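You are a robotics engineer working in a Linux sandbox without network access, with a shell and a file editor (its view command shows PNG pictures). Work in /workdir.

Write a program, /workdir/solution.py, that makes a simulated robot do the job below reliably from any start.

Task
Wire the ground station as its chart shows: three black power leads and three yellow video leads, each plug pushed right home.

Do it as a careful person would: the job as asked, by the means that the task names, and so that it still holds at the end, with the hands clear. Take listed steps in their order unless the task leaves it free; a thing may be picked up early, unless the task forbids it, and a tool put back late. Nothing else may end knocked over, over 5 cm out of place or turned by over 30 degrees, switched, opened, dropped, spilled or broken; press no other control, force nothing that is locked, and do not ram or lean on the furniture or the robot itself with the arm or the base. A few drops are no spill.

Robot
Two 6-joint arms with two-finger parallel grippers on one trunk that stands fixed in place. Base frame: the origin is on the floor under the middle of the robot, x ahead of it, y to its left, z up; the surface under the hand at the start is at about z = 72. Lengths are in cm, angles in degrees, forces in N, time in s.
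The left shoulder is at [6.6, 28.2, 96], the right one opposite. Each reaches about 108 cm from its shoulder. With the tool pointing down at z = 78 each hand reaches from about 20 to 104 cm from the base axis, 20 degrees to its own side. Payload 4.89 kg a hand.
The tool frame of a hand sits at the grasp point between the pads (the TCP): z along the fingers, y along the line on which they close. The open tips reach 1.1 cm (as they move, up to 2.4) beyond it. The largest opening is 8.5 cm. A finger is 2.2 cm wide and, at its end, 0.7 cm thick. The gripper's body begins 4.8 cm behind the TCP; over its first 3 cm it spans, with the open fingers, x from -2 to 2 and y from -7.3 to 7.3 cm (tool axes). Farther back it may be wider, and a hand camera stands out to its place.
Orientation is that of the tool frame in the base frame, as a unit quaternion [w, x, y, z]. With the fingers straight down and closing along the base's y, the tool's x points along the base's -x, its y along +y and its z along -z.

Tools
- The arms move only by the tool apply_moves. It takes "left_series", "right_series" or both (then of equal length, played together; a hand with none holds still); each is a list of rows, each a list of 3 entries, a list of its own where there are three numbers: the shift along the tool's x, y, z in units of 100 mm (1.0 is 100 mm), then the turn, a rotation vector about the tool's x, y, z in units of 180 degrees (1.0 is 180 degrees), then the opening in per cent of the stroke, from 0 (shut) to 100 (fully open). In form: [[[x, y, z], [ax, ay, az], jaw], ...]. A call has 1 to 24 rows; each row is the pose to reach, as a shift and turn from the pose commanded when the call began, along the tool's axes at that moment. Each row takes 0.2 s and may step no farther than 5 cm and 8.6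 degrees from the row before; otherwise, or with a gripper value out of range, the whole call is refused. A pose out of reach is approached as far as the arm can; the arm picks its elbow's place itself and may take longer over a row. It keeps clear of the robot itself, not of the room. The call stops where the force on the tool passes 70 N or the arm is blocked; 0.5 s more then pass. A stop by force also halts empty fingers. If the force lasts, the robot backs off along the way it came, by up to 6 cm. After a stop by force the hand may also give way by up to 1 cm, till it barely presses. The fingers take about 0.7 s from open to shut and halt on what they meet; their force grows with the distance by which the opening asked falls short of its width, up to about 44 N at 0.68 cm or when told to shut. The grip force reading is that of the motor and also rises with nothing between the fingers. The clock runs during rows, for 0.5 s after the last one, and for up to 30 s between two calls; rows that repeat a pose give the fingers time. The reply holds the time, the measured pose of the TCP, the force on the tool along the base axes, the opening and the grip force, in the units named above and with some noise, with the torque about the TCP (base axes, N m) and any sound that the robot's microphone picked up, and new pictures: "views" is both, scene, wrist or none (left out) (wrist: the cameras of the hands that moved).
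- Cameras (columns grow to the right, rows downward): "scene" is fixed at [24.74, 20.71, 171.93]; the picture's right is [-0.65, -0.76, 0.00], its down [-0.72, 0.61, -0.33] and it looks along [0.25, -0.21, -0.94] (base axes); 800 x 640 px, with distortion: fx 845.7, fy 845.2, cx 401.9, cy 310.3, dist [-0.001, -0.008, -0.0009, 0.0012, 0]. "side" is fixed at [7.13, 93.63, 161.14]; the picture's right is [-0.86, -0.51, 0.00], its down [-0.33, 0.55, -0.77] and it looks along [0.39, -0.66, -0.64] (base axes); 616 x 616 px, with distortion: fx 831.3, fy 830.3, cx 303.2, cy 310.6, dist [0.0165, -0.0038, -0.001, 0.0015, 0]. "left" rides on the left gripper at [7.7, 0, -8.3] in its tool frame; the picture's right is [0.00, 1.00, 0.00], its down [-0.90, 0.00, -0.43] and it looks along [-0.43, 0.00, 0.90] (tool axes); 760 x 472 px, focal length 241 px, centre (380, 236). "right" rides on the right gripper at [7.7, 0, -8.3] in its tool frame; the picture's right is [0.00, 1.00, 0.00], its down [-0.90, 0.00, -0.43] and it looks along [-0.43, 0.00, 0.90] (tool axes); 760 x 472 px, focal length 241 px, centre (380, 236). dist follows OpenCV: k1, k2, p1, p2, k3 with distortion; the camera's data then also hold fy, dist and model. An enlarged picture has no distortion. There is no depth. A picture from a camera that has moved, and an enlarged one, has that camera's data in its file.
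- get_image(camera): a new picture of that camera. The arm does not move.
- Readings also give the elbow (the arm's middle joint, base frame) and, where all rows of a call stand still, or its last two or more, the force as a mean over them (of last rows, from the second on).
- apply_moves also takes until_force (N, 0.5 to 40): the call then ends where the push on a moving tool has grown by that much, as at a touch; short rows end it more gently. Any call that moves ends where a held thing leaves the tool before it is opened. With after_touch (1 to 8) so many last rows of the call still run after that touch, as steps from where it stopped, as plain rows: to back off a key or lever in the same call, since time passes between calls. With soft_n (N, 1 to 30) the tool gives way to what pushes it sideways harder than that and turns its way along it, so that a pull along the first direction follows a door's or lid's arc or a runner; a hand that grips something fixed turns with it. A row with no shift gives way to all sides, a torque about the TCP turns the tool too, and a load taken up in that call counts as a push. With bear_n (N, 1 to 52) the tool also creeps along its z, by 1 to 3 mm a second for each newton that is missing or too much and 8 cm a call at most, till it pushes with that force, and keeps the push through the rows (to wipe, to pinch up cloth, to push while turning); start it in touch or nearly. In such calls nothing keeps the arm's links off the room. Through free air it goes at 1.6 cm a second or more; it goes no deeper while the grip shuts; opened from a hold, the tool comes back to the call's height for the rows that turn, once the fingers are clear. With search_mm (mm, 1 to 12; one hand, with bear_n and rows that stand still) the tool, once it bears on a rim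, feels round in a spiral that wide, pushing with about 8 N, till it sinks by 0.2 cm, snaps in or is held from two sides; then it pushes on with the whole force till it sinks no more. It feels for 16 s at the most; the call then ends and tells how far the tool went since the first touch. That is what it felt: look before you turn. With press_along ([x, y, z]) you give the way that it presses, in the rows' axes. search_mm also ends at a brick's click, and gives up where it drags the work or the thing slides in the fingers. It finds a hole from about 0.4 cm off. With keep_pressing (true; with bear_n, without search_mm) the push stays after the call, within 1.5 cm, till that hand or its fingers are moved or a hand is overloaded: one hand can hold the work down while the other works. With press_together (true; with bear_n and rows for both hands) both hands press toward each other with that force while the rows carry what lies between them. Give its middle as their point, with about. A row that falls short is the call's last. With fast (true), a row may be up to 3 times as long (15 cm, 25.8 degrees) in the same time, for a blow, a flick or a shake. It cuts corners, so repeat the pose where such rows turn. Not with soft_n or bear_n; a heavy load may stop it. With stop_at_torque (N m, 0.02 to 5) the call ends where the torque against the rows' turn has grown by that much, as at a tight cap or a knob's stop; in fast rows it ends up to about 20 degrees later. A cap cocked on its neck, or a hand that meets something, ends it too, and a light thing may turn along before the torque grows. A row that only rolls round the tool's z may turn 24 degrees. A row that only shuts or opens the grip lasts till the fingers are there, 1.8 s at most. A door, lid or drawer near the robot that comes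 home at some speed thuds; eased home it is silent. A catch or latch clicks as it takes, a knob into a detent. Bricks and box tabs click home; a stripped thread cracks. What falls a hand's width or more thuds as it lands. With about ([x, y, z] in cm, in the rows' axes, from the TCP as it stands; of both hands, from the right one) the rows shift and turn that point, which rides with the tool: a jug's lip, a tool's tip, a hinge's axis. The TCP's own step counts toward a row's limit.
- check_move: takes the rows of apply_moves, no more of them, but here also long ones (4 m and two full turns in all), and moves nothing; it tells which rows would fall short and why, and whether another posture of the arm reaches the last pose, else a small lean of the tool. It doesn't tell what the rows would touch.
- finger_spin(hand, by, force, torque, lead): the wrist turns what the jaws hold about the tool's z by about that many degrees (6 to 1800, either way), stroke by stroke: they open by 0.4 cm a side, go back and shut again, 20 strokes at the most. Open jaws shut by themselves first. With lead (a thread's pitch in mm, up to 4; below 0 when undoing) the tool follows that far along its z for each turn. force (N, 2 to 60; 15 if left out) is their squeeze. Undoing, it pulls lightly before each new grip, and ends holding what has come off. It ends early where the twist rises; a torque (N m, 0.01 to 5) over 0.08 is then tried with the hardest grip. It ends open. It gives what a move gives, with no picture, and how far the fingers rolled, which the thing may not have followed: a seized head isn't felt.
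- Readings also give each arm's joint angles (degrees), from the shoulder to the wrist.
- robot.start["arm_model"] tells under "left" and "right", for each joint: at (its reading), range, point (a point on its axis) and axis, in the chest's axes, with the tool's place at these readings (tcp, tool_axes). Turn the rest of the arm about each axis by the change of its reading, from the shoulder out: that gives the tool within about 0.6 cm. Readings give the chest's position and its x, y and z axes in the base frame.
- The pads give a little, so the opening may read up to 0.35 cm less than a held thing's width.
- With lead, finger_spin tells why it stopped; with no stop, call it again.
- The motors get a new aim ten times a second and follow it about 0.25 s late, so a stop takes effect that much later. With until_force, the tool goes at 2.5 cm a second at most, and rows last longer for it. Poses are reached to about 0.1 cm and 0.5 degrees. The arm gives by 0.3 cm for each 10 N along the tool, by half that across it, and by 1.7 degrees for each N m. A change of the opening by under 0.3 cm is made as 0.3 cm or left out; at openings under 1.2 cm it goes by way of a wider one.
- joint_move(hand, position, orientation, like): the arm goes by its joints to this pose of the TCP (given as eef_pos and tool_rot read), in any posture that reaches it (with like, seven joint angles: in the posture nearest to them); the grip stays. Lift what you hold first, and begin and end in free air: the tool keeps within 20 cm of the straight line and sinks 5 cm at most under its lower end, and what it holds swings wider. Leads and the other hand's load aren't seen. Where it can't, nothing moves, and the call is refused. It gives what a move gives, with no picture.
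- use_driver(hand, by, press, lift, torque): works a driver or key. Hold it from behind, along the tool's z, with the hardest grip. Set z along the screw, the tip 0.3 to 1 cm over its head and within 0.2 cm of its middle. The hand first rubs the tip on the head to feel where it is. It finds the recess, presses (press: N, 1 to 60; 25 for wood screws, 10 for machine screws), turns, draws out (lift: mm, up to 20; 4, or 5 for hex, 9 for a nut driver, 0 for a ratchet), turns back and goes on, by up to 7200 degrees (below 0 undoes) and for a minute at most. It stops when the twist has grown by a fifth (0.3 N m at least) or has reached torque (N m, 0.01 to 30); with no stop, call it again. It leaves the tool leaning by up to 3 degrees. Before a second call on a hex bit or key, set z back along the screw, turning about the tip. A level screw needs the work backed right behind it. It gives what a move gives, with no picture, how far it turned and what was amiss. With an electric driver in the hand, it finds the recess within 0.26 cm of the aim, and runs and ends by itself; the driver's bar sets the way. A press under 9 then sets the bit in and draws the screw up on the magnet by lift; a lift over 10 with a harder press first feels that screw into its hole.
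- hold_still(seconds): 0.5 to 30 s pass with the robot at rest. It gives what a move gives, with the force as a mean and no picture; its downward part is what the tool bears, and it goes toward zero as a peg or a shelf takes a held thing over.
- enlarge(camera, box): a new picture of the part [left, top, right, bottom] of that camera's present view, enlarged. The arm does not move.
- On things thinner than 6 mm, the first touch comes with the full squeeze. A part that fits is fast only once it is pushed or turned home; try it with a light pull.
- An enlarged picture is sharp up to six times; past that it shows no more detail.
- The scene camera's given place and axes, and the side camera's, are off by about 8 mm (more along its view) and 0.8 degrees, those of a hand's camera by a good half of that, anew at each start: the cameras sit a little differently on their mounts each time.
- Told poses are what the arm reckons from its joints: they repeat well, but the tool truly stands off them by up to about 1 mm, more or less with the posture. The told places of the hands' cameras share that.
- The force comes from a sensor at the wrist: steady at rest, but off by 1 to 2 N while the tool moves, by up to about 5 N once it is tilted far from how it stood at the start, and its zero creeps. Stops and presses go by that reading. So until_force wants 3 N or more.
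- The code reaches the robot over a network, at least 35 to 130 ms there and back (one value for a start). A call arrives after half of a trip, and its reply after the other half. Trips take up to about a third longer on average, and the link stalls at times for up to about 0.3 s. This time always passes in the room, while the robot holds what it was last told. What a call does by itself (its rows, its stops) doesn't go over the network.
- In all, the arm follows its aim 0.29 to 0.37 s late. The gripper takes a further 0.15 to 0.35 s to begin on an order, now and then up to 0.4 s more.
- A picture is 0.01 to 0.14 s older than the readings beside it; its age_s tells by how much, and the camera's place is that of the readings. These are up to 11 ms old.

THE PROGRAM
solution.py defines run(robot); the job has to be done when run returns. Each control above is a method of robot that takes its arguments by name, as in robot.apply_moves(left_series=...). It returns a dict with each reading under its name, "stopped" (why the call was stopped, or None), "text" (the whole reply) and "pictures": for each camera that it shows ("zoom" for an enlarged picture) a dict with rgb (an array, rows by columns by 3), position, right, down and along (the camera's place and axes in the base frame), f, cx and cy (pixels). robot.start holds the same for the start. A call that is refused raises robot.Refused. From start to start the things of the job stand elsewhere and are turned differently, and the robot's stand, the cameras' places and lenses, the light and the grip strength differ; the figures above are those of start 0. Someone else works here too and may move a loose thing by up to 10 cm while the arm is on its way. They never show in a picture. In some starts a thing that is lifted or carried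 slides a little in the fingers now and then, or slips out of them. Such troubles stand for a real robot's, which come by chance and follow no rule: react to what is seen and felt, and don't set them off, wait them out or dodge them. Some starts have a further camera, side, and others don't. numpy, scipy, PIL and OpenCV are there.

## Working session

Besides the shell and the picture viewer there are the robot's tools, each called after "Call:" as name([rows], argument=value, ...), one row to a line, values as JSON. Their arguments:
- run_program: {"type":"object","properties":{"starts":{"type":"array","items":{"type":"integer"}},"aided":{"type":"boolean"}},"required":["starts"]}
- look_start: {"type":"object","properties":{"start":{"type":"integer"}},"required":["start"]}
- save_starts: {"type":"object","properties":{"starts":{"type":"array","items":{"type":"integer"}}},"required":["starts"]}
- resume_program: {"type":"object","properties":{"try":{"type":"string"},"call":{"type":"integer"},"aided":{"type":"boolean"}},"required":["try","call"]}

Start 0 reads:
t: 0.0
left_eef_pos: [65.52, 31.11, 105.79]
left_tool_rot: [0.001, -0.001, 1.0, 0.0]
left_force: [0.0, 0.0, 0.0]
left_moment: [0.0, 0.0, 0.0]
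left_gripper_width: 8.51
left_gripper_force: 0.1
left_joint angles: [-2.4, 14.2, 0.0, 86.4, 100.7, 90.0, -2.4]
left_elbow: [16.38, 41.7, 137.21]
right_eef_pos: [53.21, -17.57, 97.24]
right_tool_rot: [0.0, 0.0, 1.0, 0.0]
right_force: [0.0, 0.0, 0.0]
right_moment: [0.0, 0.0, 0.0]
right_gripper_width: 8.51
right_gripper_force: 0.0
right_joint angles: [12.8, 8.0, 0.0, 107.1, 115.1, 90.0, 12.7]
right_elbow: [11.61, -40.0, 138.09]
chest position: [-0.0, -0.01, 95.99]
chest axes: [[1.0, 0.0, 0.0], [0.0, 1.0, 0.0], [0.0, 0.0, 1.0]]
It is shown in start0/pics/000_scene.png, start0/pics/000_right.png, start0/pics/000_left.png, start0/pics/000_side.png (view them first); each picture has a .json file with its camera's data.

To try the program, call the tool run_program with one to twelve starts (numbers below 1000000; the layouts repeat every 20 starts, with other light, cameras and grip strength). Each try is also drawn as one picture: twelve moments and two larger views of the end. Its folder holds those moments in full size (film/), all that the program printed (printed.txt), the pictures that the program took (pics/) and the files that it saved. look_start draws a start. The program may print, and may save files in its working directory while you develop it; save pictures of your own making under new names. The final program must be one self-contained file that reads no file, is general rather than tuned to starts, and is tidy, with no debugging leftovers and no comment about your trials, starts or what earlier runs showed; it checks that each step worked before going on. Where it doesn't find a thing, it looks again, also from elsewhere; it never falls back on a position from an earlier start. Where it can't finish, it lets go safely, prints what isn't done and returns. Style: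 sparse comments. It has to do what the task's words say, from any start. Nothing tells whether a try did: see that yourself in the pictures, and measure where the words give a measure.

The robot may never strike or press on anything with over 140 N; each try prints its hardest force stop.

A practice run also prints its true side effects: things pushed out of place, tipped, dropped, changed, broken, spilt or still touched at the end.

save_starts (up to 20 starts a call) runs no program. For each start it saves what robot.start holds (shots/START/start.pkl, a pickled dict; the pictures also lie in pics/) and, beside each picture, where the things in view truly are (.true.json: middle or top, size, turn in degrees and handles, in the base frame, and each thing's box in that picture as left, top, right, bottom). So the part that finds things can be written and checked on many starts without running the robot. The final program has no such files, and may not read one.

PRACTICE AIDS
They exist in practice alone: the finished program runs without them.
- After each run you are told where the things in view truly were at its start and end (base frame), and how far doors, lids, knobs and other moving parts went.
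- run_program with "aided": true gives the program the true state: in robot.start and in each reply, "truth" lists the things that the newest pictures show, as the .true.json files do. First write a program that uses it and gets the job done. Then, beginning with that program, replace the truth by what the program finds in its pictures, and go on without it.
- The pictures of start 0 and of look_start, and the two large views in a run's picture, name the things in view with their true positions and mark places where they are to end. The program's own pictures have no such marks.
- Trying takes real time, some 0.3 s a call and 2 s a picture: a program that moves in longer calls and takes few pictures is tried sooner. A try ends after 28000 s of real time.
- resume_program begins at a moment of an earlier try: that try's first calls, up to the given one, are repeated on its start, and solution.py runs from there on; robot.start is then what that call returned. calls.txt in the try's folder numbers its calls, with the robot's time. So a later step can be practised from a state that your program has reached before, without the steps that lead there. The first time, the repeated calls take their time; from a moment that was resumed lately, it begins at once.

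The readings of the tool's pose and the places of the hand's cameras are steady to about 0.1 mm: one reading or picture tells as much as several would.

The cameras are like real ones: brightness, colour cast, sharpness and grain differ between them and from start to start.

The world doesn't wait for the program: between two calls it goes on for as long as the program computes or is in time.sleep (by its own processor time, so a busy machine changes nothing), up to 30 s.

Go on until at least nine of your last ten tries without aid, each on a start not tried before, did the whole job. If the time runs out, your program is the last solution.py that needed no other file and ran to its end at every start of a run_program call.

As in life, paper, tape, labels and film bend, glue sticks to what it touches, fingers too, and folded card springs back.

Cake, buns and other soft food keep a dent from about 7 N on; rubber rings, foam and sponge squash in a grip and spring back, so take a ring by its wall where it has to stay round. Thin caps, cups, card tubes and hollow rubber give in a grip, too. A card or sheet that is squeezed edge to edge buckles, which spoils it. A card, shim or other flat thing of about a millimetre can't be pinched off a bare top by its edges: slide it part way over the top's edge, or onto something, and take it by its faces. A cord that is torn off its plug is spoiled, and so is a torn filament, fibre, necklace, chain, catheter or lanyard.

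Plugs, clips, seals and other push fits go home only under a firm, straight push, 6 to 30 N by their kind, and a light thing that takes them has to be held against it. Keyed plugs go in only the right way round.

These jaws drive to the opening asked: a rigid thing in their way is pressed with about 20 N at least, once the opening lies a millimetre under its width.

```bash
cd /workdir; ls -laR . | head -50; cat start0/pics/*.json; nproc; free -g; python3 -c "import cv2, scipy, numpy; print(cv2.__version__, scipy.__version__, numpy.__version__)"; pip list 2>/dev/null
```

```text
.:
total 16
drwxr-xr-x  4 agent agent 4096 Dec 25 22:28 .
drwxr-xr-x 22 root  root  4096 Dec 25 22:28 ..
drwxr-xr-x  2 agent agent 4096 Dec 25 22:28 pics
drwxr-xr-x  3 agent agent 4096 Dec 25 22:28 start0

./pics:
total 8
drwxr-xr-x 2 agent agent 4096 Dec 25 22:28 .
drwxr-xr-x 4 agent agent 4096 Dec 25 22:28 ..

./start0:
total 12
drwxr-xr-x 3 agent agent 4096 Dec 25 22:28 .
drwxr-xr-x 4 agent agent 4096 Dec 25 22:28 ..
drwxr-xr-x 2 agent agent 4096 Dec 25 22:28 pics

./start0/pics:
total 2376
drwxr-xr-x 2 agent agent   4096 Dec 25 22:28 .
drwxr-xr-x 3 agent agent   4096 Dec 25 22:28 ..
-rw-r--r-- 1 agent agent    193 Jan  1  1970 000_left.json
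-rw-r--r-- 1 agent agent 504088 Jan  1  1970 000_left.png
-rw-r--r-- 1 agent agent    194 Jan  1  1970 000_right.json
-rw-r--r-- 1 agent agent 563651 Jan  1  1970 000_right.png
-rw-r--r-- 1 agent agent    273 Jan  1  1970 000_scene.json
-rw-r--r-- 1 agent agent 825044 Jan  1  1970 000_scene.png
-rw-r--r-- 1 agent agent    272 Jan  1  1970 000_side.json
-rw-r--r-- 1 agent agent 506955 Jan  1  1970 000_side.png
{"position": [57.75, 31.02, 114.04], "right": [-0.0021, 1.0, -0.0003], "down": [0.9016, 0.002, 0.4326], "along": [0.4326, 0.0006, -0.9016], "f": 241.3, "cx": 380.0, "cy": 236.0, "age_s": 0.032}{"position": [45.46, -17.49, 105.53], "right": [-0.0019, 1.0, -0.0007], "down": [0.9023, 0.002, 0.4313], "along": [0.4313, 0.0001, -0.9023], "f": 241.3, "cx": 380.0, "cy": 236.0, "age_s": 0.034}{"position": [24.74, 20.71, 171.93], "right": [-0.6496, -0.7603, 0.0], "down": [-0.7175, 0.6129, -0.331], "along": [0.2517, -0.215, -0.9436], "f": 845.7, "cx": 401.9, "cy": 310.3, "fy": 845.2, "dist": [-0.001, -0.008, -0.0009, 0.0012, 0], "model": "radial", "age_s": 0.095}{"position": [7.13, 93.63, 161.14], "right": [-0.859, -0.512, 0.0], "down": [-0.3283, 0.5509, -0.7673], "along": [0.3928, -0.6591, -0.6413], "f": 831.3, "cx": 303.2, "cy": 310.6, "fy": 830.3, "dist": [0.0165, -0.0038, -0.001, 0.0015, 0], "model": "radial", "age_s": 0.071}2
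               total        used        free      shared  buff/cache   available
Mem:               3           0           3           0           0           3
Swap:              0           0           0
4.12.0 1.16.1 2.3.5
```

View /workdir/start0/pics/000_scene.png

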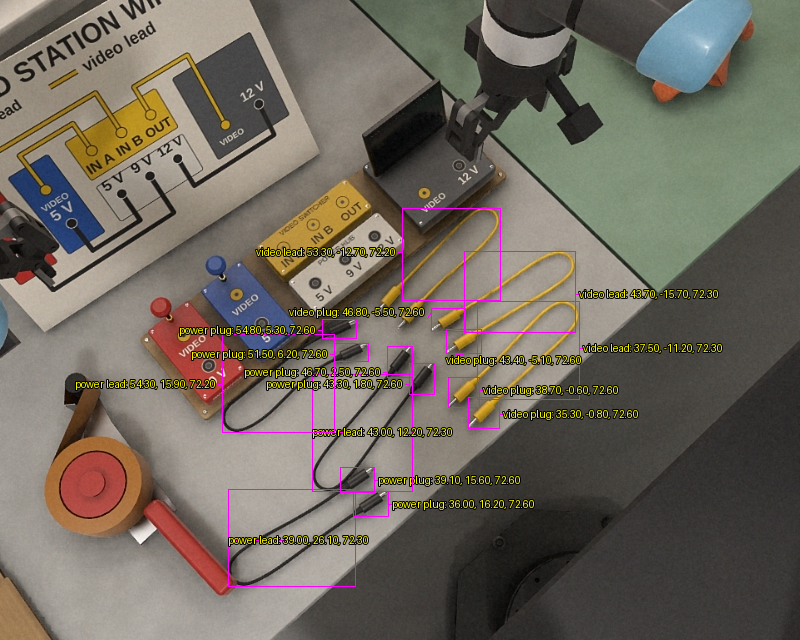

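View /workdir/start0/pics/000_side.png

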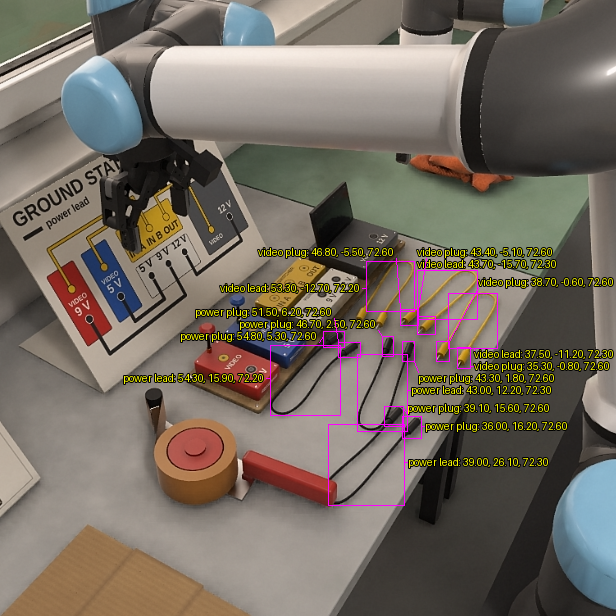

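View /workdir/start0/pics/000_left.png

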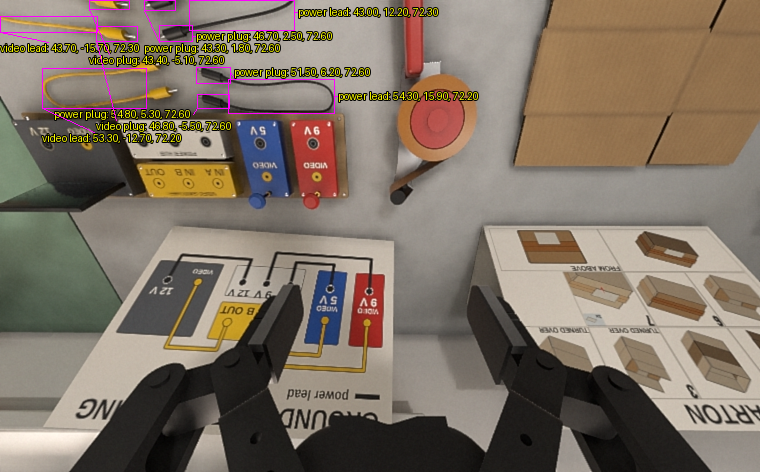

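View /workdir/start0/pics/000_right.png

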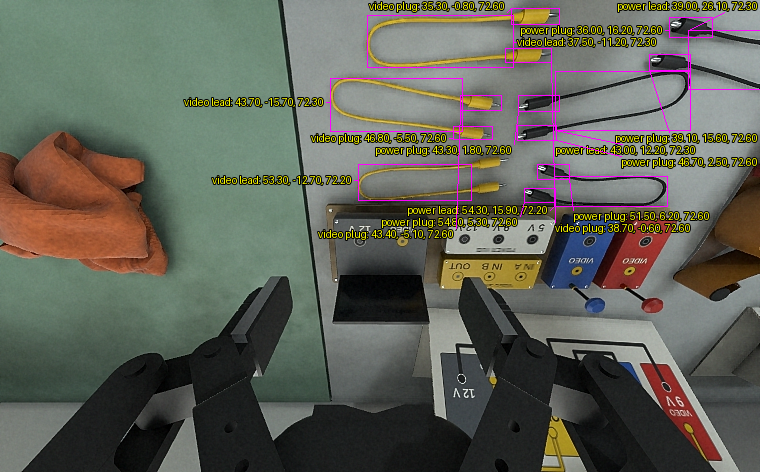

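Call:
save_starts(starts=[0,1,2,3,4,5,6,7,8,9,10,11,12,13,14,15,16,17,18,19])

```text
shots/0: start.pkl, pics/000_scene.true.json, pics/000_right.true.json, pics/000_left.true.json, pics/000_side.true.json
shots/1: start.pkl, pics/000_scene.true.json, pics/000_right.true.json, pics/000_left.true.json, pics/000_side.true.json
shots/2: start.pkl, pics/000_scene.true.json, pics/000_right.true.json, pics/000_left.true.json, pics/000_side.true.json
shots/3: start.pkl, pics/000_scene.true.json, pics/000_right.true.json, pics/000_left.true.json, pics/000_side.true.json
shots/4: start.pkl, pics/000_scene.true.json, pics/000_right.true.json, pics/000_left.true.json, pics/000_side.true.json
shots/5: start.pkl, pics/000_scene.true.json, pics/000_right.true.json, pics/000_left.true.json, pics/000_side.true.json
shots/6: start.pkl, pics/000_scene.true.json, pics/000_right.true.json, pics/000_left.true.json, pics/000_side.true.json
shots/7: start.pkl, pics/000_scene.true.json, pics/000_right.true.json, pics/000_left.true.json, pics/000_side.true.json
shots/8: start.pkl, pics/000_scene.true.json, pics/000_right.true.json, pics/000_left.true.json, pics/000_side.true.json
shots/9: start.pkl, pics/000_scene.true.json, pics/000_right.true.json, pics/000_left.true.json, pics/000_side.true.json
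shots/10: start.pkl, pics/000_scene.true.json, pics/000_right.true.json, pics/000_left.true.json, pics/000_side.true.json
shots/11: start.pkl, pics/000_scene.true.json, pics/000_right.true.json, pics/000_left.true.json, pics/000_side.true.json
shots/12: start.pkl, pics/000_scene.true.json, pics/000_right.true.json, pics/000_left.true.json, pics/000_side.true.json
shots/13: start.pkl, pics/000_scene.true.json, pics/000_right.true.json, pics/000_left.true.json, pics/000_side.true.json
shots/14: start.pkl, pics/000_scene.true.json, pics/000_right.true.json, pics/000_left.true.json, pics/000_side.true.json
shots/15: start.pkl, pics/000_scene.true.json, pics/000_right.true.json, pics/000_left.true.json, pics/000_side.true.json
shots/16: start.pkl, pics/000_scene.true.json, pics/000_right.true.json, pics/000_left.true.json, pics/000_side.true.json
shots/17: start.pkl, pics/000_scene.true.json, pics/000_right.true.json, pics/000_left.true.json, pics/000_side.true.json
shots/18: start.pkl, pics/000_scene.true.json, pics/000_right.true.json, pics/000_left.true.json, pics/000_side.true.json
shots/19: start.pkl, pics/000_scene.true.json, pics/000_right.true.json, pics/000_left.true.json, pics/000_side.true.json
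```

```bash
cd /workdir; ls shots/0 shots/0/pics; cat shots/0/pics/000_scene.true.json; python3 -c "
import pickle
d=pickle.load(open('shots/0/start.pkl','rb'))
for k,v in d.items():
    if k=='pictures':
        for c,p in v.items(): print(c,{a:(b if a!='rgb' else b.shape) for a,b in p.items()})
    else: print(k,':',v)
"
```

```text
shots/0:
pics
start.pkl

shots/0/pics:
000_left.json
000_left.png
000_left.true.json
000_right.json
000_right.png
000_right.true.json
000_scene.json
000_scene.png
000_scene.true.json
000_side.json
000_side.png
000_side.true.json
{"time_s": 0.0, "things": [{"name": "power lead", "centre": [39.0, 26.1, 72.3], "corners": [[36.3, 18.3, 72.6], [39.4, 17.7, 72.6], [41.5, 32.6, 72.2], [38.8, 33.1, 72.2]], "top_z": 72.6, "box": [228, 489, 355, 586]}, {"name": "power plug", "centre": [36.0, 16.2, 72.6], "size": [1.2, 1.2, 4.6], "yaw": -159.0, "tilt": 90, "foot_top_z": [72.0, 73.2], "box": [353, 491, 388, 516]}, {"name": "power plug", "centre": [39.1, 15.6, 72.6], "size": [1.2, 1.2, 4.6], "yaw": -118.0, "tilt": 90, "foot_top_z": [72.0, 73.2], "box": [340, 467, 374, 492]}, {"name": "power lead", "centre": [43.0, 12.2, 72.3], "corners": [[40.3, 18.7, 72.2], [42.9, 3.8, 72.6], [46.3, 4.5, 72.6], [42.9, 19.2, 72.2]], "top_z": 72.6, "box": [312, 374, 412, 491]}, {"name": "power plug", "centre": [43.3, 1.8, 72.6], "size": [1.2, 1.2, 4.6], "yaw": -128.0, "tilt": 90, "foot_top_z": [72.0, 73.2], "box": [409, 363, 434, 394]}, {"name": "power plug", "centre": [46.7, 2.5, 72.6], "size": [1.2, 1.2, 4.6], "yaw": -30.0, "tilt": 90, "foot_top_z": [72.0, 73.2], "box": [387, 346, 412, 377]}, {"name": "power lead", "centre": [54.3, 15.9, 72.2], "corners": [[53.1, 22.8, 72.2], [52.1, 8.2, 72.6], [55.4, 7.3, 72.6], [55.7, 22.8, 72.2]], "top_z": 72.6, "box": [222, 334,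 334, 432]}, {"name": "power plug", "centre": [51.5, 6.2, 72.6], "size": [1.2, 1.2, 4.6], "yaw": -103.0, "tilt": 90, "foot_top_z": [72.0, 73.2], "box": [334, 343, 368, 361]}, {"name": "power plug", "centre": [54.8, 5.3, 72.6], "size": [1.2, 1.2, 4.6], "yaw": -38.0, "tilt": 90, "foot_top_z": [72.0, 73.2], "box": [322, 319, 356, 338]}, {"name": "video lead", "centre": [37.5, -11.2, 72.3], "corners": [[35.4, -3.1, 72.6], [36.5, -18.1, 72.2], [39.2, -18.0, 72.2], [38.8, -2.9, 72.6]], "top_z": 72.6, "box": [477, 301, 579, 399]}, {"name": "video plug", "centre": [35.3, -0.8, 72.6], "size": [1.2, 1.2, 5.0], "yaw": -31.0, "tilt": 90, "foot_top_z": [72.0, 73.2], "box": [468, 397, 499, 428]}, {"name": "video plug", "centre": [38.7, -0.6, 72.6], "size": [1.2, 1.2, 5.0], "yaw": -143.0, "tilt": 90, "foot_top_z": [72.0, 73.2], "box": [448, 377, 479, 407]}, {"name": "video lead", "centre": [43.7, -15.7, 72.3], "corners": [[41.5, -22.3, 72.2], [44.1, -22.7, 72.2], [46.5, -7.8, 72.6], [43.1, -7.4, 72.6]], "top_z": 72.6, "box": [464, 251, 575, 332]}, {"name": "video plug", "centre": [43.4, -5.1, 72.6], "size": [1.2, 1.2, 5.0], "yaw": -42.0, "tilt": 90, "foot_top_z": [72.0, 73.2], "box": [446, 329, 481, 353]}, {"name": "video plug", "centre": [46.8, -5.5, 72.6], "size": [1.2, 1.2, 5.0], "yaw": -154.0, "tilt": 90, "foot_top_z": [72.0, 73.2], "box": [431, 308, 465, 331]}, {"name": "video lead", "centre": [53.3, -12.7, 72.2], "corners": [[50.7, -4.8, 72.6], [52.7, -19.7, 72.2], [55.0, -19.7, 72.2], [54.1, -4.3, 72.6]], "top_z": 72.6, "box": [402, 208, 500, 300]}]}stopped : None
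text : t: 0.0
left_eef_pos: [65.52, 31.11, 105.79]
left_tool_rot: [0.001, -0.001, 1.0, 0.0]
left_force: [0.0, 0.0, 0.0]
left_moment: [0.0, 0.0, 0.0]
left_gripper_width: 8.51
left_gripper_force: 0.1
left_joint angles: [-2.4, 14.2, 0.0, 86.4, 100.7, 90.0, -2.4]
left_elbow: [16.38, 41.7, 137.21]
right_eef_pos: [53.21, -17.57, 97.24]
right_tool_rot: [0.0, 0.0, 1.0, 0.0]
right_force: [0.0, 0.0, 0.0]
right_moment: [0.0, 0.0, 0.0]
right_gripper_width: 8.51
right_gripper_force: 0.0
right_joint angles: [12.8, 8.0, 0.0, 107.1, 115.1, 90.0, 12.7]
right_elbow: [11.61, -40.0, 138.09]
chest position: [-0.0, -0.01, 95.99]
chest axes: [[1.0, 0.0, 0.0], [0.0, 1.0, 0.0], [0.0, 0.0, 1.0]]
t : 0.0
left_eef_pos : [65.52, 31.11, 105.79]
left_tool_rot : [0.001, -0.001, 1.0, 0.0]
left_force : [0.0, 0.0, 0.0]
left_moment : [0.0, 0.0, 0.0]
left_gripper_width : 8.51
left_gripper_force : 0.1
left_joint angles : [-2.4, 14.2, 0.0, 86.4, 100.7, 90.0, -2.4]
left_elbow : [16.38, 41.7, 137.21]
right_eef_pos : [53.21, -17.57, 97.24]
right_tool_rot : [0.0, 0.0, 1.0, 0.0]
right_force : [0.0, 0.0, 0.0]
right_moment : [0.0, 0.0, 0.0]
right_gripper_width : 8.51
right_gripper_force : 0.0
right_joint angles : [12.8, 8.0, 0.0, 107.1, 115.1, 90.0, 12.7]
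right_elbow : [11.61, -40.0, 138.09]
chest position : [-0.0, -0.01, 95.99]
chest axes : [[1.0, 0.0, 0.0], [0.0, 1.0, 0.0], [0.0, 0.0, 1.0]]
scene {'position': array([ 24.74,  20.71, 171.93]), 'right': array([-0.6496, -0.7603,  0.    ]), 'down': array([-0.7175,  0.6129, -0.331 ]), 'along': array([ 0.2517, -0.215 , -0.9436]), 'f': 845.7, 'cx': 401.9, 'cy': 310.3, 'fy': 845.2, 'dist': array([-0.001 , -0.008 , -0.0009,  0.0012,  0.    ]), 'model': 'radial', 'age_s': 0.095, 'rgb': (640, 800, 3)}
right {'position': array([ 45.46, -17.49, 105.53]), 'right': array([-1.9e-03,  1.0e+00, -7.0e-04]), 'down': array([0.9023, 0.002 , 0.4313]), 'along': array([ 4.313e-01,  1.000e-04, -9.023e-01]), 'f': 241.3, 'cx': 380.0, 'cy': 236.0, 'age_s': 0.034, 'rgb': (472, 760, 3)}
left {'position': array([ 57.75,  31.02, 114.04]), 'right': array([-2.1e-03,  1.0e+00, -3.0e-04]), 'down': array([0.9016, 0.002 , 0.4326]), 'along': array([ 4.326e-01,  6.000e-04, -9.016e-01]), 'f': 241.3, 'cx': 380.0, 'cy': 236.0, 'age_s': 0.032, 'rgb': (472, 760, 3)}
side {'position': array([  7.13,  93.63, 161.14]), 'right': array([-0.859, -0.512,  0.   ]), 'down': array([-0.3283,  0.5509, -0.7673]), 'along': array([ 0.3928, -0.6591, -0.6413]), 'f': 831.3, 'cx': 303.2, 'cy': 310.6, 'fy': 830.3, 'dist': array([ 0.0165, -0.0038, -0.001 ,  0.0015,  0.    ]), 'model': 'radial', 'age_s': 0.071, 'rgb': (616, 616, 3)}
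arm_model : {'left': {'at': [-2.41, 14.2, 0.0, 86.41, 100.72, 90.0, -2.35], 'range': [[-170.0, 170.0], [-95.0, 112.0], [0.0, 0.0], [2.0, 164.0], [-66.0, 273.0], [-170.0, 170.0], [-175.0, 175.0]], 'point': [[6.0, 42.0, 0.0], [6.58, 28.21, 0.0], [6.58, 28.21, 0.0], [16.45, 41.74, 41.2], [54.94, 43.36, 33.98], [55.48, 30.67, 33.98], [65.49, 31.09, 24.0]], 'axis': [[0.0, 0.0, -1.0], [-0.042, 0.9991, 0.0], [0.0, 0.0, 0.0], [-0.042, 0.9991, 0.0], [0.042, -0.9991, 0.0], [0.9991, 0.042, 0.002], [-0.002, -0.0001, 1.0]], 'slides': [False, False, False, False, False, False, False], 'tcp': [65.52, 31.09, 9.8], 'tool_axes': [[-1.0, -0.001, -0.002], [-0.001, 1.0, 0.0001], [0.002, 0.0001, -1.0]]}, 'right': {'at': [12.77, 8.05, 0.0, 107.07, 115.13, 90.02, 12.74], 'range': [[-170.0, 170.0], [-95.0, 112.0], [0.0, 0.0], [2.0, 164.0], [-66.0, 273.0], [-170.0, 170.0], [-175.0, 175.0]], 'point': [[6.0, -42.0, 0.0], [2.95, -28.54, 0.0], [2.95, -28.54, 0.0], [11.65, -40.0, 42.08], [46.26, -32.16, 25.44], [43.45, -19.77, 25.44], [53.21, -17.56, 15.44]], 'axis': [[0.0, 0.0, 1.0], [-0.2211, 0.9753, 0.0], [0.0, 0.0, 0.0], [-0.2211, 0.9753, 0.0], [0.2211, -0.9753, 0.0], [-0.9753, -0.2211, -0.0002], [0.0003, -0.0003, -1.0]], 'slides': [False, False, False, False, False, False, False], 'tcp': [53.21, -17.57, 1.24], 'tool_axes': [[-1.0, -0.0006, -0.0003], [-0.0006, 1.0, -0.0003], [0.0003, -0.0003, -1.0]]}}
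```

```bash
cd /workdir; mkdir -p dev; cat > dev/mont.py <<'E'
import pickle, numpy as np, cv2
for g in range(5):
    ims=[]
    for s in range(g*4,g*4+4):
        d=pickle.load(open(f'shots/{s}/start.pkl','rb'))
        im=d['pictures']['scene']['rgb'][:,:,::-1].copy()
        print(s, list(d['pictures']), im.shape, d['pictures']['scene']['position'], d['pictures']['scene']['f'], d['left_eef_pos'], d['right_eef_pos'], d['left_tool_rot'], d['right_tool_rot'],d['pictures']['left']['rgb'].shape, d['pictures']['left']['f'], d['chest position'])
        c=np.zeros((700,900,3),np.uint8); h,w=im.shape[:2]; c[:min(h,700),:min(w,900)]=im[:700,:900]
        cv2.putText(c,str(s),(10,30),0,1,(0,0,255),2)
        ims.append(c)
    cv2.imwrite(f'dev/m{g}.png',np.vstack([np.hstack(ims[:2]),np.hstack(ims[2:])]))
E
python3 dev/mont.py
```

```text
0 ['scene', 'right', 'left', 'side'] (640, 800, 3) [ 24.74  20.71 171.93] 845.7 [65.52, 31.11, 105.79] [53.21, -17.57, 97.24] [0.001, -0.001, 1.0, 0.0] [0.0, 0.0, 1.0, 0.0] (472, 760, 3) 241.3 [-0.0, -0.01, 95.99]
1 ['scene', 'right', 'left', 'side'] (640, 800, 3) [ 25.61  -6.53 168.53] 640.3 [51.76, 21.48, 100.43] [53.99, -15.12, 106.23] [0.0, 0.0, 1.0, 0.0] [0.0, 0.0, 1.0, 0.0] (472, 760, 3) 241.3 [0.01, -0.0, 95.98]
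2 ['scene', 'right', 'left', 'side'] (640, 800, 3) [ 40.3   -0.35 174.05] 648.2 [67.68, 24.89, 103.03] [55.07, -23.16, 102.83] [-0.001, 0.001, 1.0, -0.003] [0.0, 0.0, 1.0, 0.0] (472, 760, 3) 241.3 [-0.0, 0.0, 96.01]
3 ['scene', 'right', 'left', 'side'] (640, 800, 3) [ 33.34 -39.16 169.15] 684.4 [65.9, 8.91, 96.12] [61.75, -47.18, 97.62] [0.0, -0.001, 1.0, 0.0] [0.0, 0.0, 1.0, 0.0] (472, 760, 3) 241.3 [-0.01, 0.0, 96.0]
4 ['scene', 'right', 'left', 'side'] (640, 800, 3) [ 18.66  -9.69 170.74] 713.4 [49.68, 25.84, 104.21] [54.45, -13.46, 97.53] [-0.001, 0.0, 1.0, 0.0] [0.0, 0.0, 1.0, 0.0] (472, 760, 3) 241.3 [0.0, 0.0, 96.0]
5 ['scene', 'right', 'left', 'side'] (640, 800, 3) [ 25.39   7.58 208.97] 881.0 [57.68, 24.21, 97.84] [51.49, -22.16, 105.96] [0.0, 0.0, 1.0, -0.001] [0.0, 0.0, 1.0, 0.0] (472, 760, 3) 241.3 [0.01, -0.02, 95.99]
6 ['scene', 'right', 'left', 'side'] (640, 800, 3) [ 21.18  17.03 173.19] 811.1 [66.84, 41.96, 101.95] [55.32, -8.88, 98.54] [0.0, 0.001, 1.0, 0.0] [0.0, 0.0, 1.0, 0.0] (472, 760, 3) 241.3 [0.02, 0.01, 96.0]
7 ['scene', 'right', 'left', 'side'] (640, 800, 3) [ 41.5   -2.55 173.07] 579.4 [60.99, 25.44, 104.51] [57.79, -23.52, 100.33] [0.0, 0.0, 1.0, 0.0] [0.0, 0.0, 1.0, 0.0] (472, 760, 3) 241.3 [0.0, 0.01, 96.0]
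8 ['scene', 'right', 'left', 'side'] (640, 800, 3) [ 24.96  11.48 170.06] 694.0 [63.97, 40.17, 101.87] [60.97, -14.28, 104.2] [0.0, 0.0, 1.0, 0.0] [0.0, 0.0, 1.0, 0.0] (472, 760, 3) 241.3 [0.0, -0.0, 96.0]
9 ['scene', 'right', 'left', 'side'] (640, 800, 3) [ 34.38  -7.03 173.5 ] 667.4 [58.86, 31.08, 104.39] [60.55, -24.98, 101.74] [0.001, 0.0, 1.0, 0.0] [0.001, 0.0, 1.0, 0.0] (472, 760, 3) 241.3 [-0.0, 0.02, 96.0]
10 ['scene', 'right', 'left', 'side'] (640, 800, 3) [ 29.11   5.86 168.48] 592.8 [69.6, 26.46, 101.99] [65.34, -27.59, 101.96] [0.0, 0.0, 1.0, 0.0] [0.0, 0.0, 1.0, 0.0] (472, 760, 3) 241.3 [0.0, 0.0, 96.0]
11 ['scene', 'right', 'left', 'side'] (640, 800, 3) [ 25.45 -28.03 170.79] 749.0 [65.3, 23.4, 100.91] [64.46, -29.11, 102.27] [0.0, 0.0, 1.0, 0.0] [0.0, 0.0, 1.0, -0.001] (472, 760, 3) 241.3 [-0.01, -0.0, 96.01]
12 ['scene', 'right', 'left', 'side'] (640, 800, 3) [ 40.4   29.33 172.64] 756.7 [68.25, 42.33, 99.78] [58.65, -17.59, 101.15] [0.0, -0.002, 1.0, 0.0] [0.0, -0.001, 1.0, 0.0] (472, 760, 3) 241.3 [-0.02, -0.0, 96.0]
13 ['scene', 'right', 'left', 'side'] (640, 800, 3) [ 21.36   8.55 169.7 ] 756.0 [53.61, 40.84, 95.67] [63.07, -12.28, 105.68] [0.0, 0.0, 1.0, 0.0] [0.0, 0.0, 1.0, 0.0] (472, 760, 3) 241.3 [0.02, -0.01, 95.99]
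14 ['scene', 'right', 'left', 'side'] (640, 800, 3) [ 27.3    3.51 167.76] 584.7 [54.23, 14.42, 101.55] [49.53, -35.15, 100.92] [0.001, -0.001, 1.0, 0.0] [0.0, 0.0, 1.0, 0.0] (472, 760, 3) 241.3 [0.0, 0.0, 96.0]
15 ['scene', 'right', 'left', 'side'] (640, 800, 3) [ 19.33  -7.29 166.43] 678.9 [51.74, 21.53, 100.17] [58.41, -30.32, 106.23] [-0.001, -0.001, 1.0, 0.0] [0.0, 0.0, 1.0, 0.0] (472, 760, 3) 241.3 [0.01, -0.01, 96.01]
16 ['scene', 'right', 'left', 'side'] (640, 800, 3) [  9.18 -19.63 166.38] 714.7 [61.31, 20.33, 96.07] [55.4, -36.44, 99.42] [0.0, 0.0, 1.0, 0.0] [0.001, -0.001, 1.0, 0.0] (472, 760, 3) 241.3 [0.01, 0.0, 95.99]
17 ['scene', 'right', 'left', 'side'] (640, 800, 3) [ 52.48   4.65 174.79] 687.3 [56.49, 41.68, 103.46] [65.6, -7.35, 95.48] [0.0, 0.0, 1.0, 0.0] [0.0, 0.0, 1.0, 0.0] (472, 760, 3) 241.3 [0.01, -0.01, 96.0]
18 ['scene', 'right', 'left', 'side'] (640, 800, 3) [  4.7   14.01 202.86] 881.0 [57.64, 30.61, 105.82] [54.83, -11.75, 105.84] [0.0, 0.0, 1.0, 0.0] [0.0, 0.0, 1.0, 0.0] (472, 760, 3) 241.3 [0.0, -0.01, 96.01]
19 ['scene', 'right', 'left', 'side'] (640, 800, 3) [ 39.49  -7.01 171.29] 640.2 [51.51, 22.24, 105.57] [62.99, -27.88, 100.04] [0.0, -0.001, 1.0, 0.0] [0.0, 0.0, 1.0, 0.0] (472, 760, 3) 241.3 [-0.03, 0.01, 96.0]
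```

View /workdir/dev/m0.png

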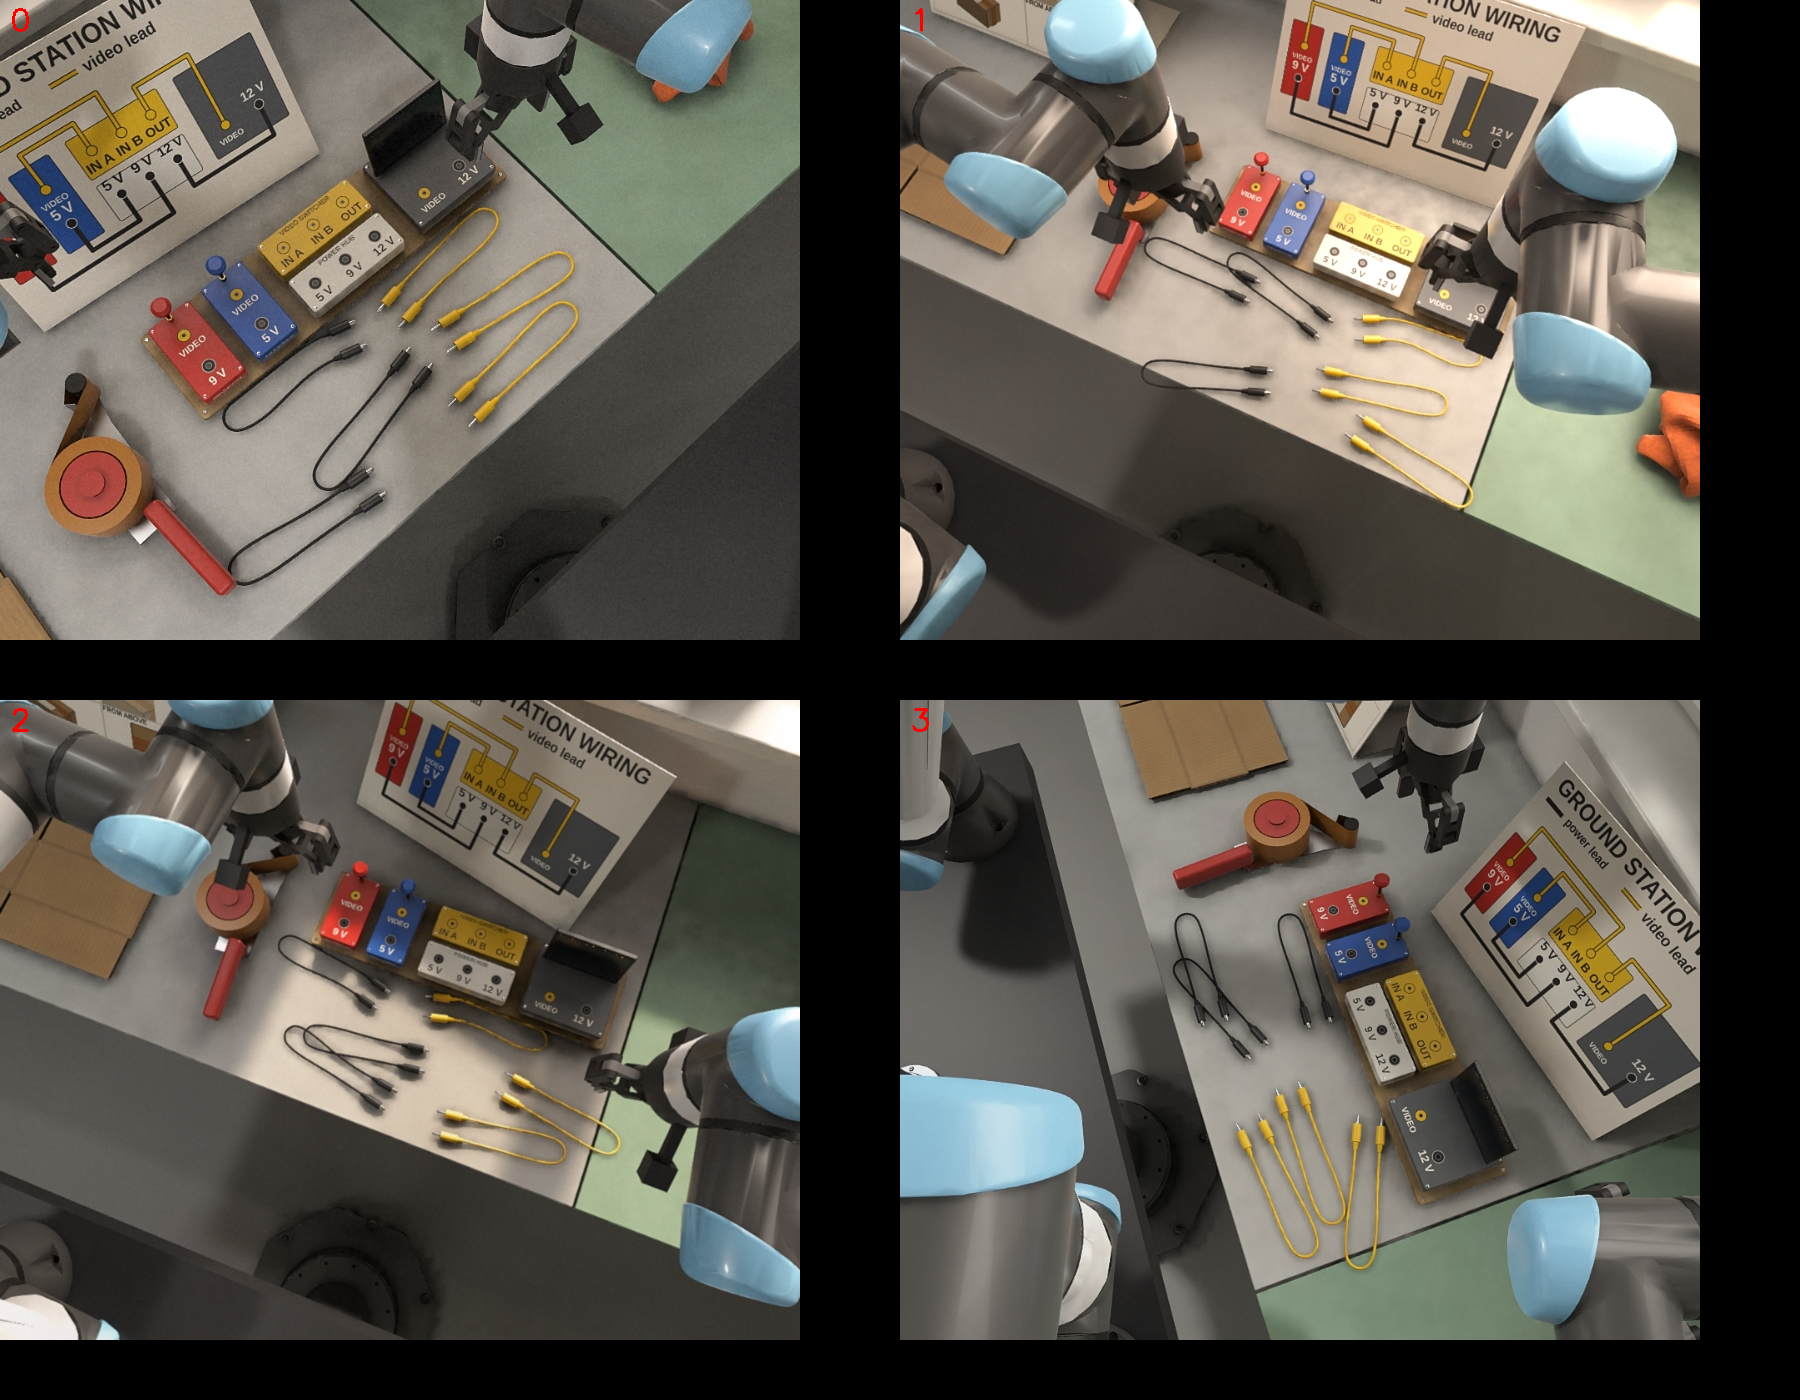

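```bash
cd /workdir; cat > dev/common.py <<'E'
import pickle, json, numpy as np, cv2
def load(s): return pickle.load(open(f'/workdir/shots/{s}/start.pkl','rb'))
def proj(p,P):
    P=np.asarray(P,float); d=P-np.asarray(p['position'])
    z=d@np.asarray(p['along']); x=(d@np.asarray(p['right']))/z; y=(d@np.asarray(p['down']))/z
    if p.get('dist') is not None:
        k1,k2,p1,p2,k3=p['dist']; r2=x*x+y*y; k=1+k1*r2+k2*r2*r2+k3*r2**3
        x,y=x*k+2*p1*x*y+p2*(r2+2*x*x), y*k+p1*(r2+2*y*y)+2*p2*x*y
    return np.stack([x*p['f']+p['cx'],y*p.get('fy',p['f'])+p['cy']],-1)
def ortho(p,x0,x1,y0,y1,z,res):
    xs=np.arange(x1,x0,-res); ys=np.arange(y1,y0,-res)
    X,Y=np.meshgrid(xs,ys,indexing='ij')
    uv=proj(p,np.stack([X,Y,np.full_like(X,z)],-1)).astype(np.float32)
    return cv2.remap(p['rgb'],uv[...,0],uv[...,1],cv2.INTER_CUBIC)
def things(s):
    out=[]
    for c in ('scene','side','left','right'):
        try: t=json.load(open(f'/workdir/shots/{s}/pics/000_{c}.true.json'))['things']
        except FileNotFoundError: continue
        for a in t:
            if not any(b['name']==a['name'] and b['centre']==a['centre'] for b in out): out.append(a)
    return out
def loadpic(path):
    p=json.load(open(path[:-4]+'.json')); p['rgb']=cv2.imread(path)[:,:,::-1].copy()
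    for k in('position','right','down','along'): p[k]=np.array(p[k])
    return p
E
cat > dev/mont2.py <<'E'
import sys; sys.path.insert(0,'dev')
from common import *
for g in range(2):
    ims=[]
    for s in range(4+g*8,12+g*8):
        d=load(s); T=things(s)
        c=np.mean([t['centre'] for t in T],0)
        print(s,c.round(1),sorted(set(t['name'] for t in T)),len(T), set(tuple(t['size']) for t in T if 'size' in t))
        im=ortho(d['pictures']['scene'],c[0]-20,c[0]+52,c[1]-38,c[1]+38,c[2],0.13)[:550,:580,::-1].copy()
        cv2.putText(im,str(s),(10,30),0,1,(0,0,255),2)
        ims.append(im)
    ims.append(np.zeros_like(im))
    cv2.imwrite(f'dev/m{g}.png',np.vstack([np.hstack(ims[i:i+3]) for i in (0,3,6)]))
E
python3 dev/mont2.py
```

```text
4 [39.4  7.7 72.5] ['power lead', 'power plug', 'video lead', 'video plug'] 16 {(1.2, 1.2, 4.6), (1.2, 1.2, 5.0)}
5 [54.1  3.  72.5] ['power lead', 'power plug', 'video lead', 'video plug'] 16 {(1.2, 1.2, 4.6), (1.2, 1.2, 5.0)}
6 [46.3 14.5 72.5] ['power lead', 'power plug', 'video lead', 'video plug'] 16 {(1.2, 1.2, 4.6), (1.2, 1.2, 5.0)}
7 [48.7 -5.4 72.5] ['power lead', 'power plug', 'video lead', 'video plug'] 16 {(1.2, 1.2, 4.6), (1.2, 1.2, 5.0)}
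8 [54.7  4.7 72.5] ['power lead', 'power plug', 'video lead', 'video plug'] 16 {(1.2, 1.2, 4.6), (1.2, 1.2, 5.0)}
9 [43.7 -0.9 72.5] ['power lead', 'power plug', 'video lead', 'video plug'] 16 {(1.2, 1.2, 4.6), (1.2, 1.2, 5.0)}
10 [50.5  4.8 72.5] ['power lead', 'power plug', 'video lead', 'video plug'] 16 {(1.2, 1.2, 4.6), (1.2, 1.2, 5.0)}
11 [37.3 -0.6 72.5] ['power lead', 'power plug', 'video lead', 'video plug'] 16 {(1.2, 1.2, 4.6), (1.2, 1.2, 5.0)}
12 [48.5  8.4 72.5] ['power lead', 'power plug', 'video lead', 'video plug'] 16 {(1.2, 1.2, 4.6), (1.2, 1.2, 5.0)}
13 [53.3 11.  72.5] ['power lead', 'power plug', 'video lead', 'video plug'] 16 {(1.2, 1.2, 4.6), (1.2, 1.2, 5.0)}
14 [ 48.1 -10.   72.5] ['power lead', 'power plug', 'video lead', 'video plug'] 16 {(1.2, 1.2, 4.6), (1.2, 1.2, 5.0)}
15 [47.9  0.2 72.5] ['power lead', 'power plug', 'video lead', 'video plug'] 16 {(1.2, 1.2, 4.6), (1.2, 1.2, 5.0)}
16 [39.9 -3.3 72.5] ['power lead', 'power plug', 'video lead', 'video plug'] 16 {(1.2, 1.2, 4.6), (1.2, 1.2, 5.0)}
17 [49.9 16.6 72.5] ['power lead', 'power plug', 'video lead', 'video plug'] 16 {(1.2, 1.2, 4.6), (1.2, 1.2, 5.0)}
18 [45.8  7.9 72.5] ['power lead', 'power plug', 'video lead', 'video plug'] 16 {(1.2, 1.2, 4.6), (1.2, 1.2, 5.0)}
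19 [52.4 -0.4 72.5] ['power lead', 'power plug', 'video lead', 'video plug'] 16 {(1.2, 1.2, 4.6), (1.2, 1.2, 5.0)}
```

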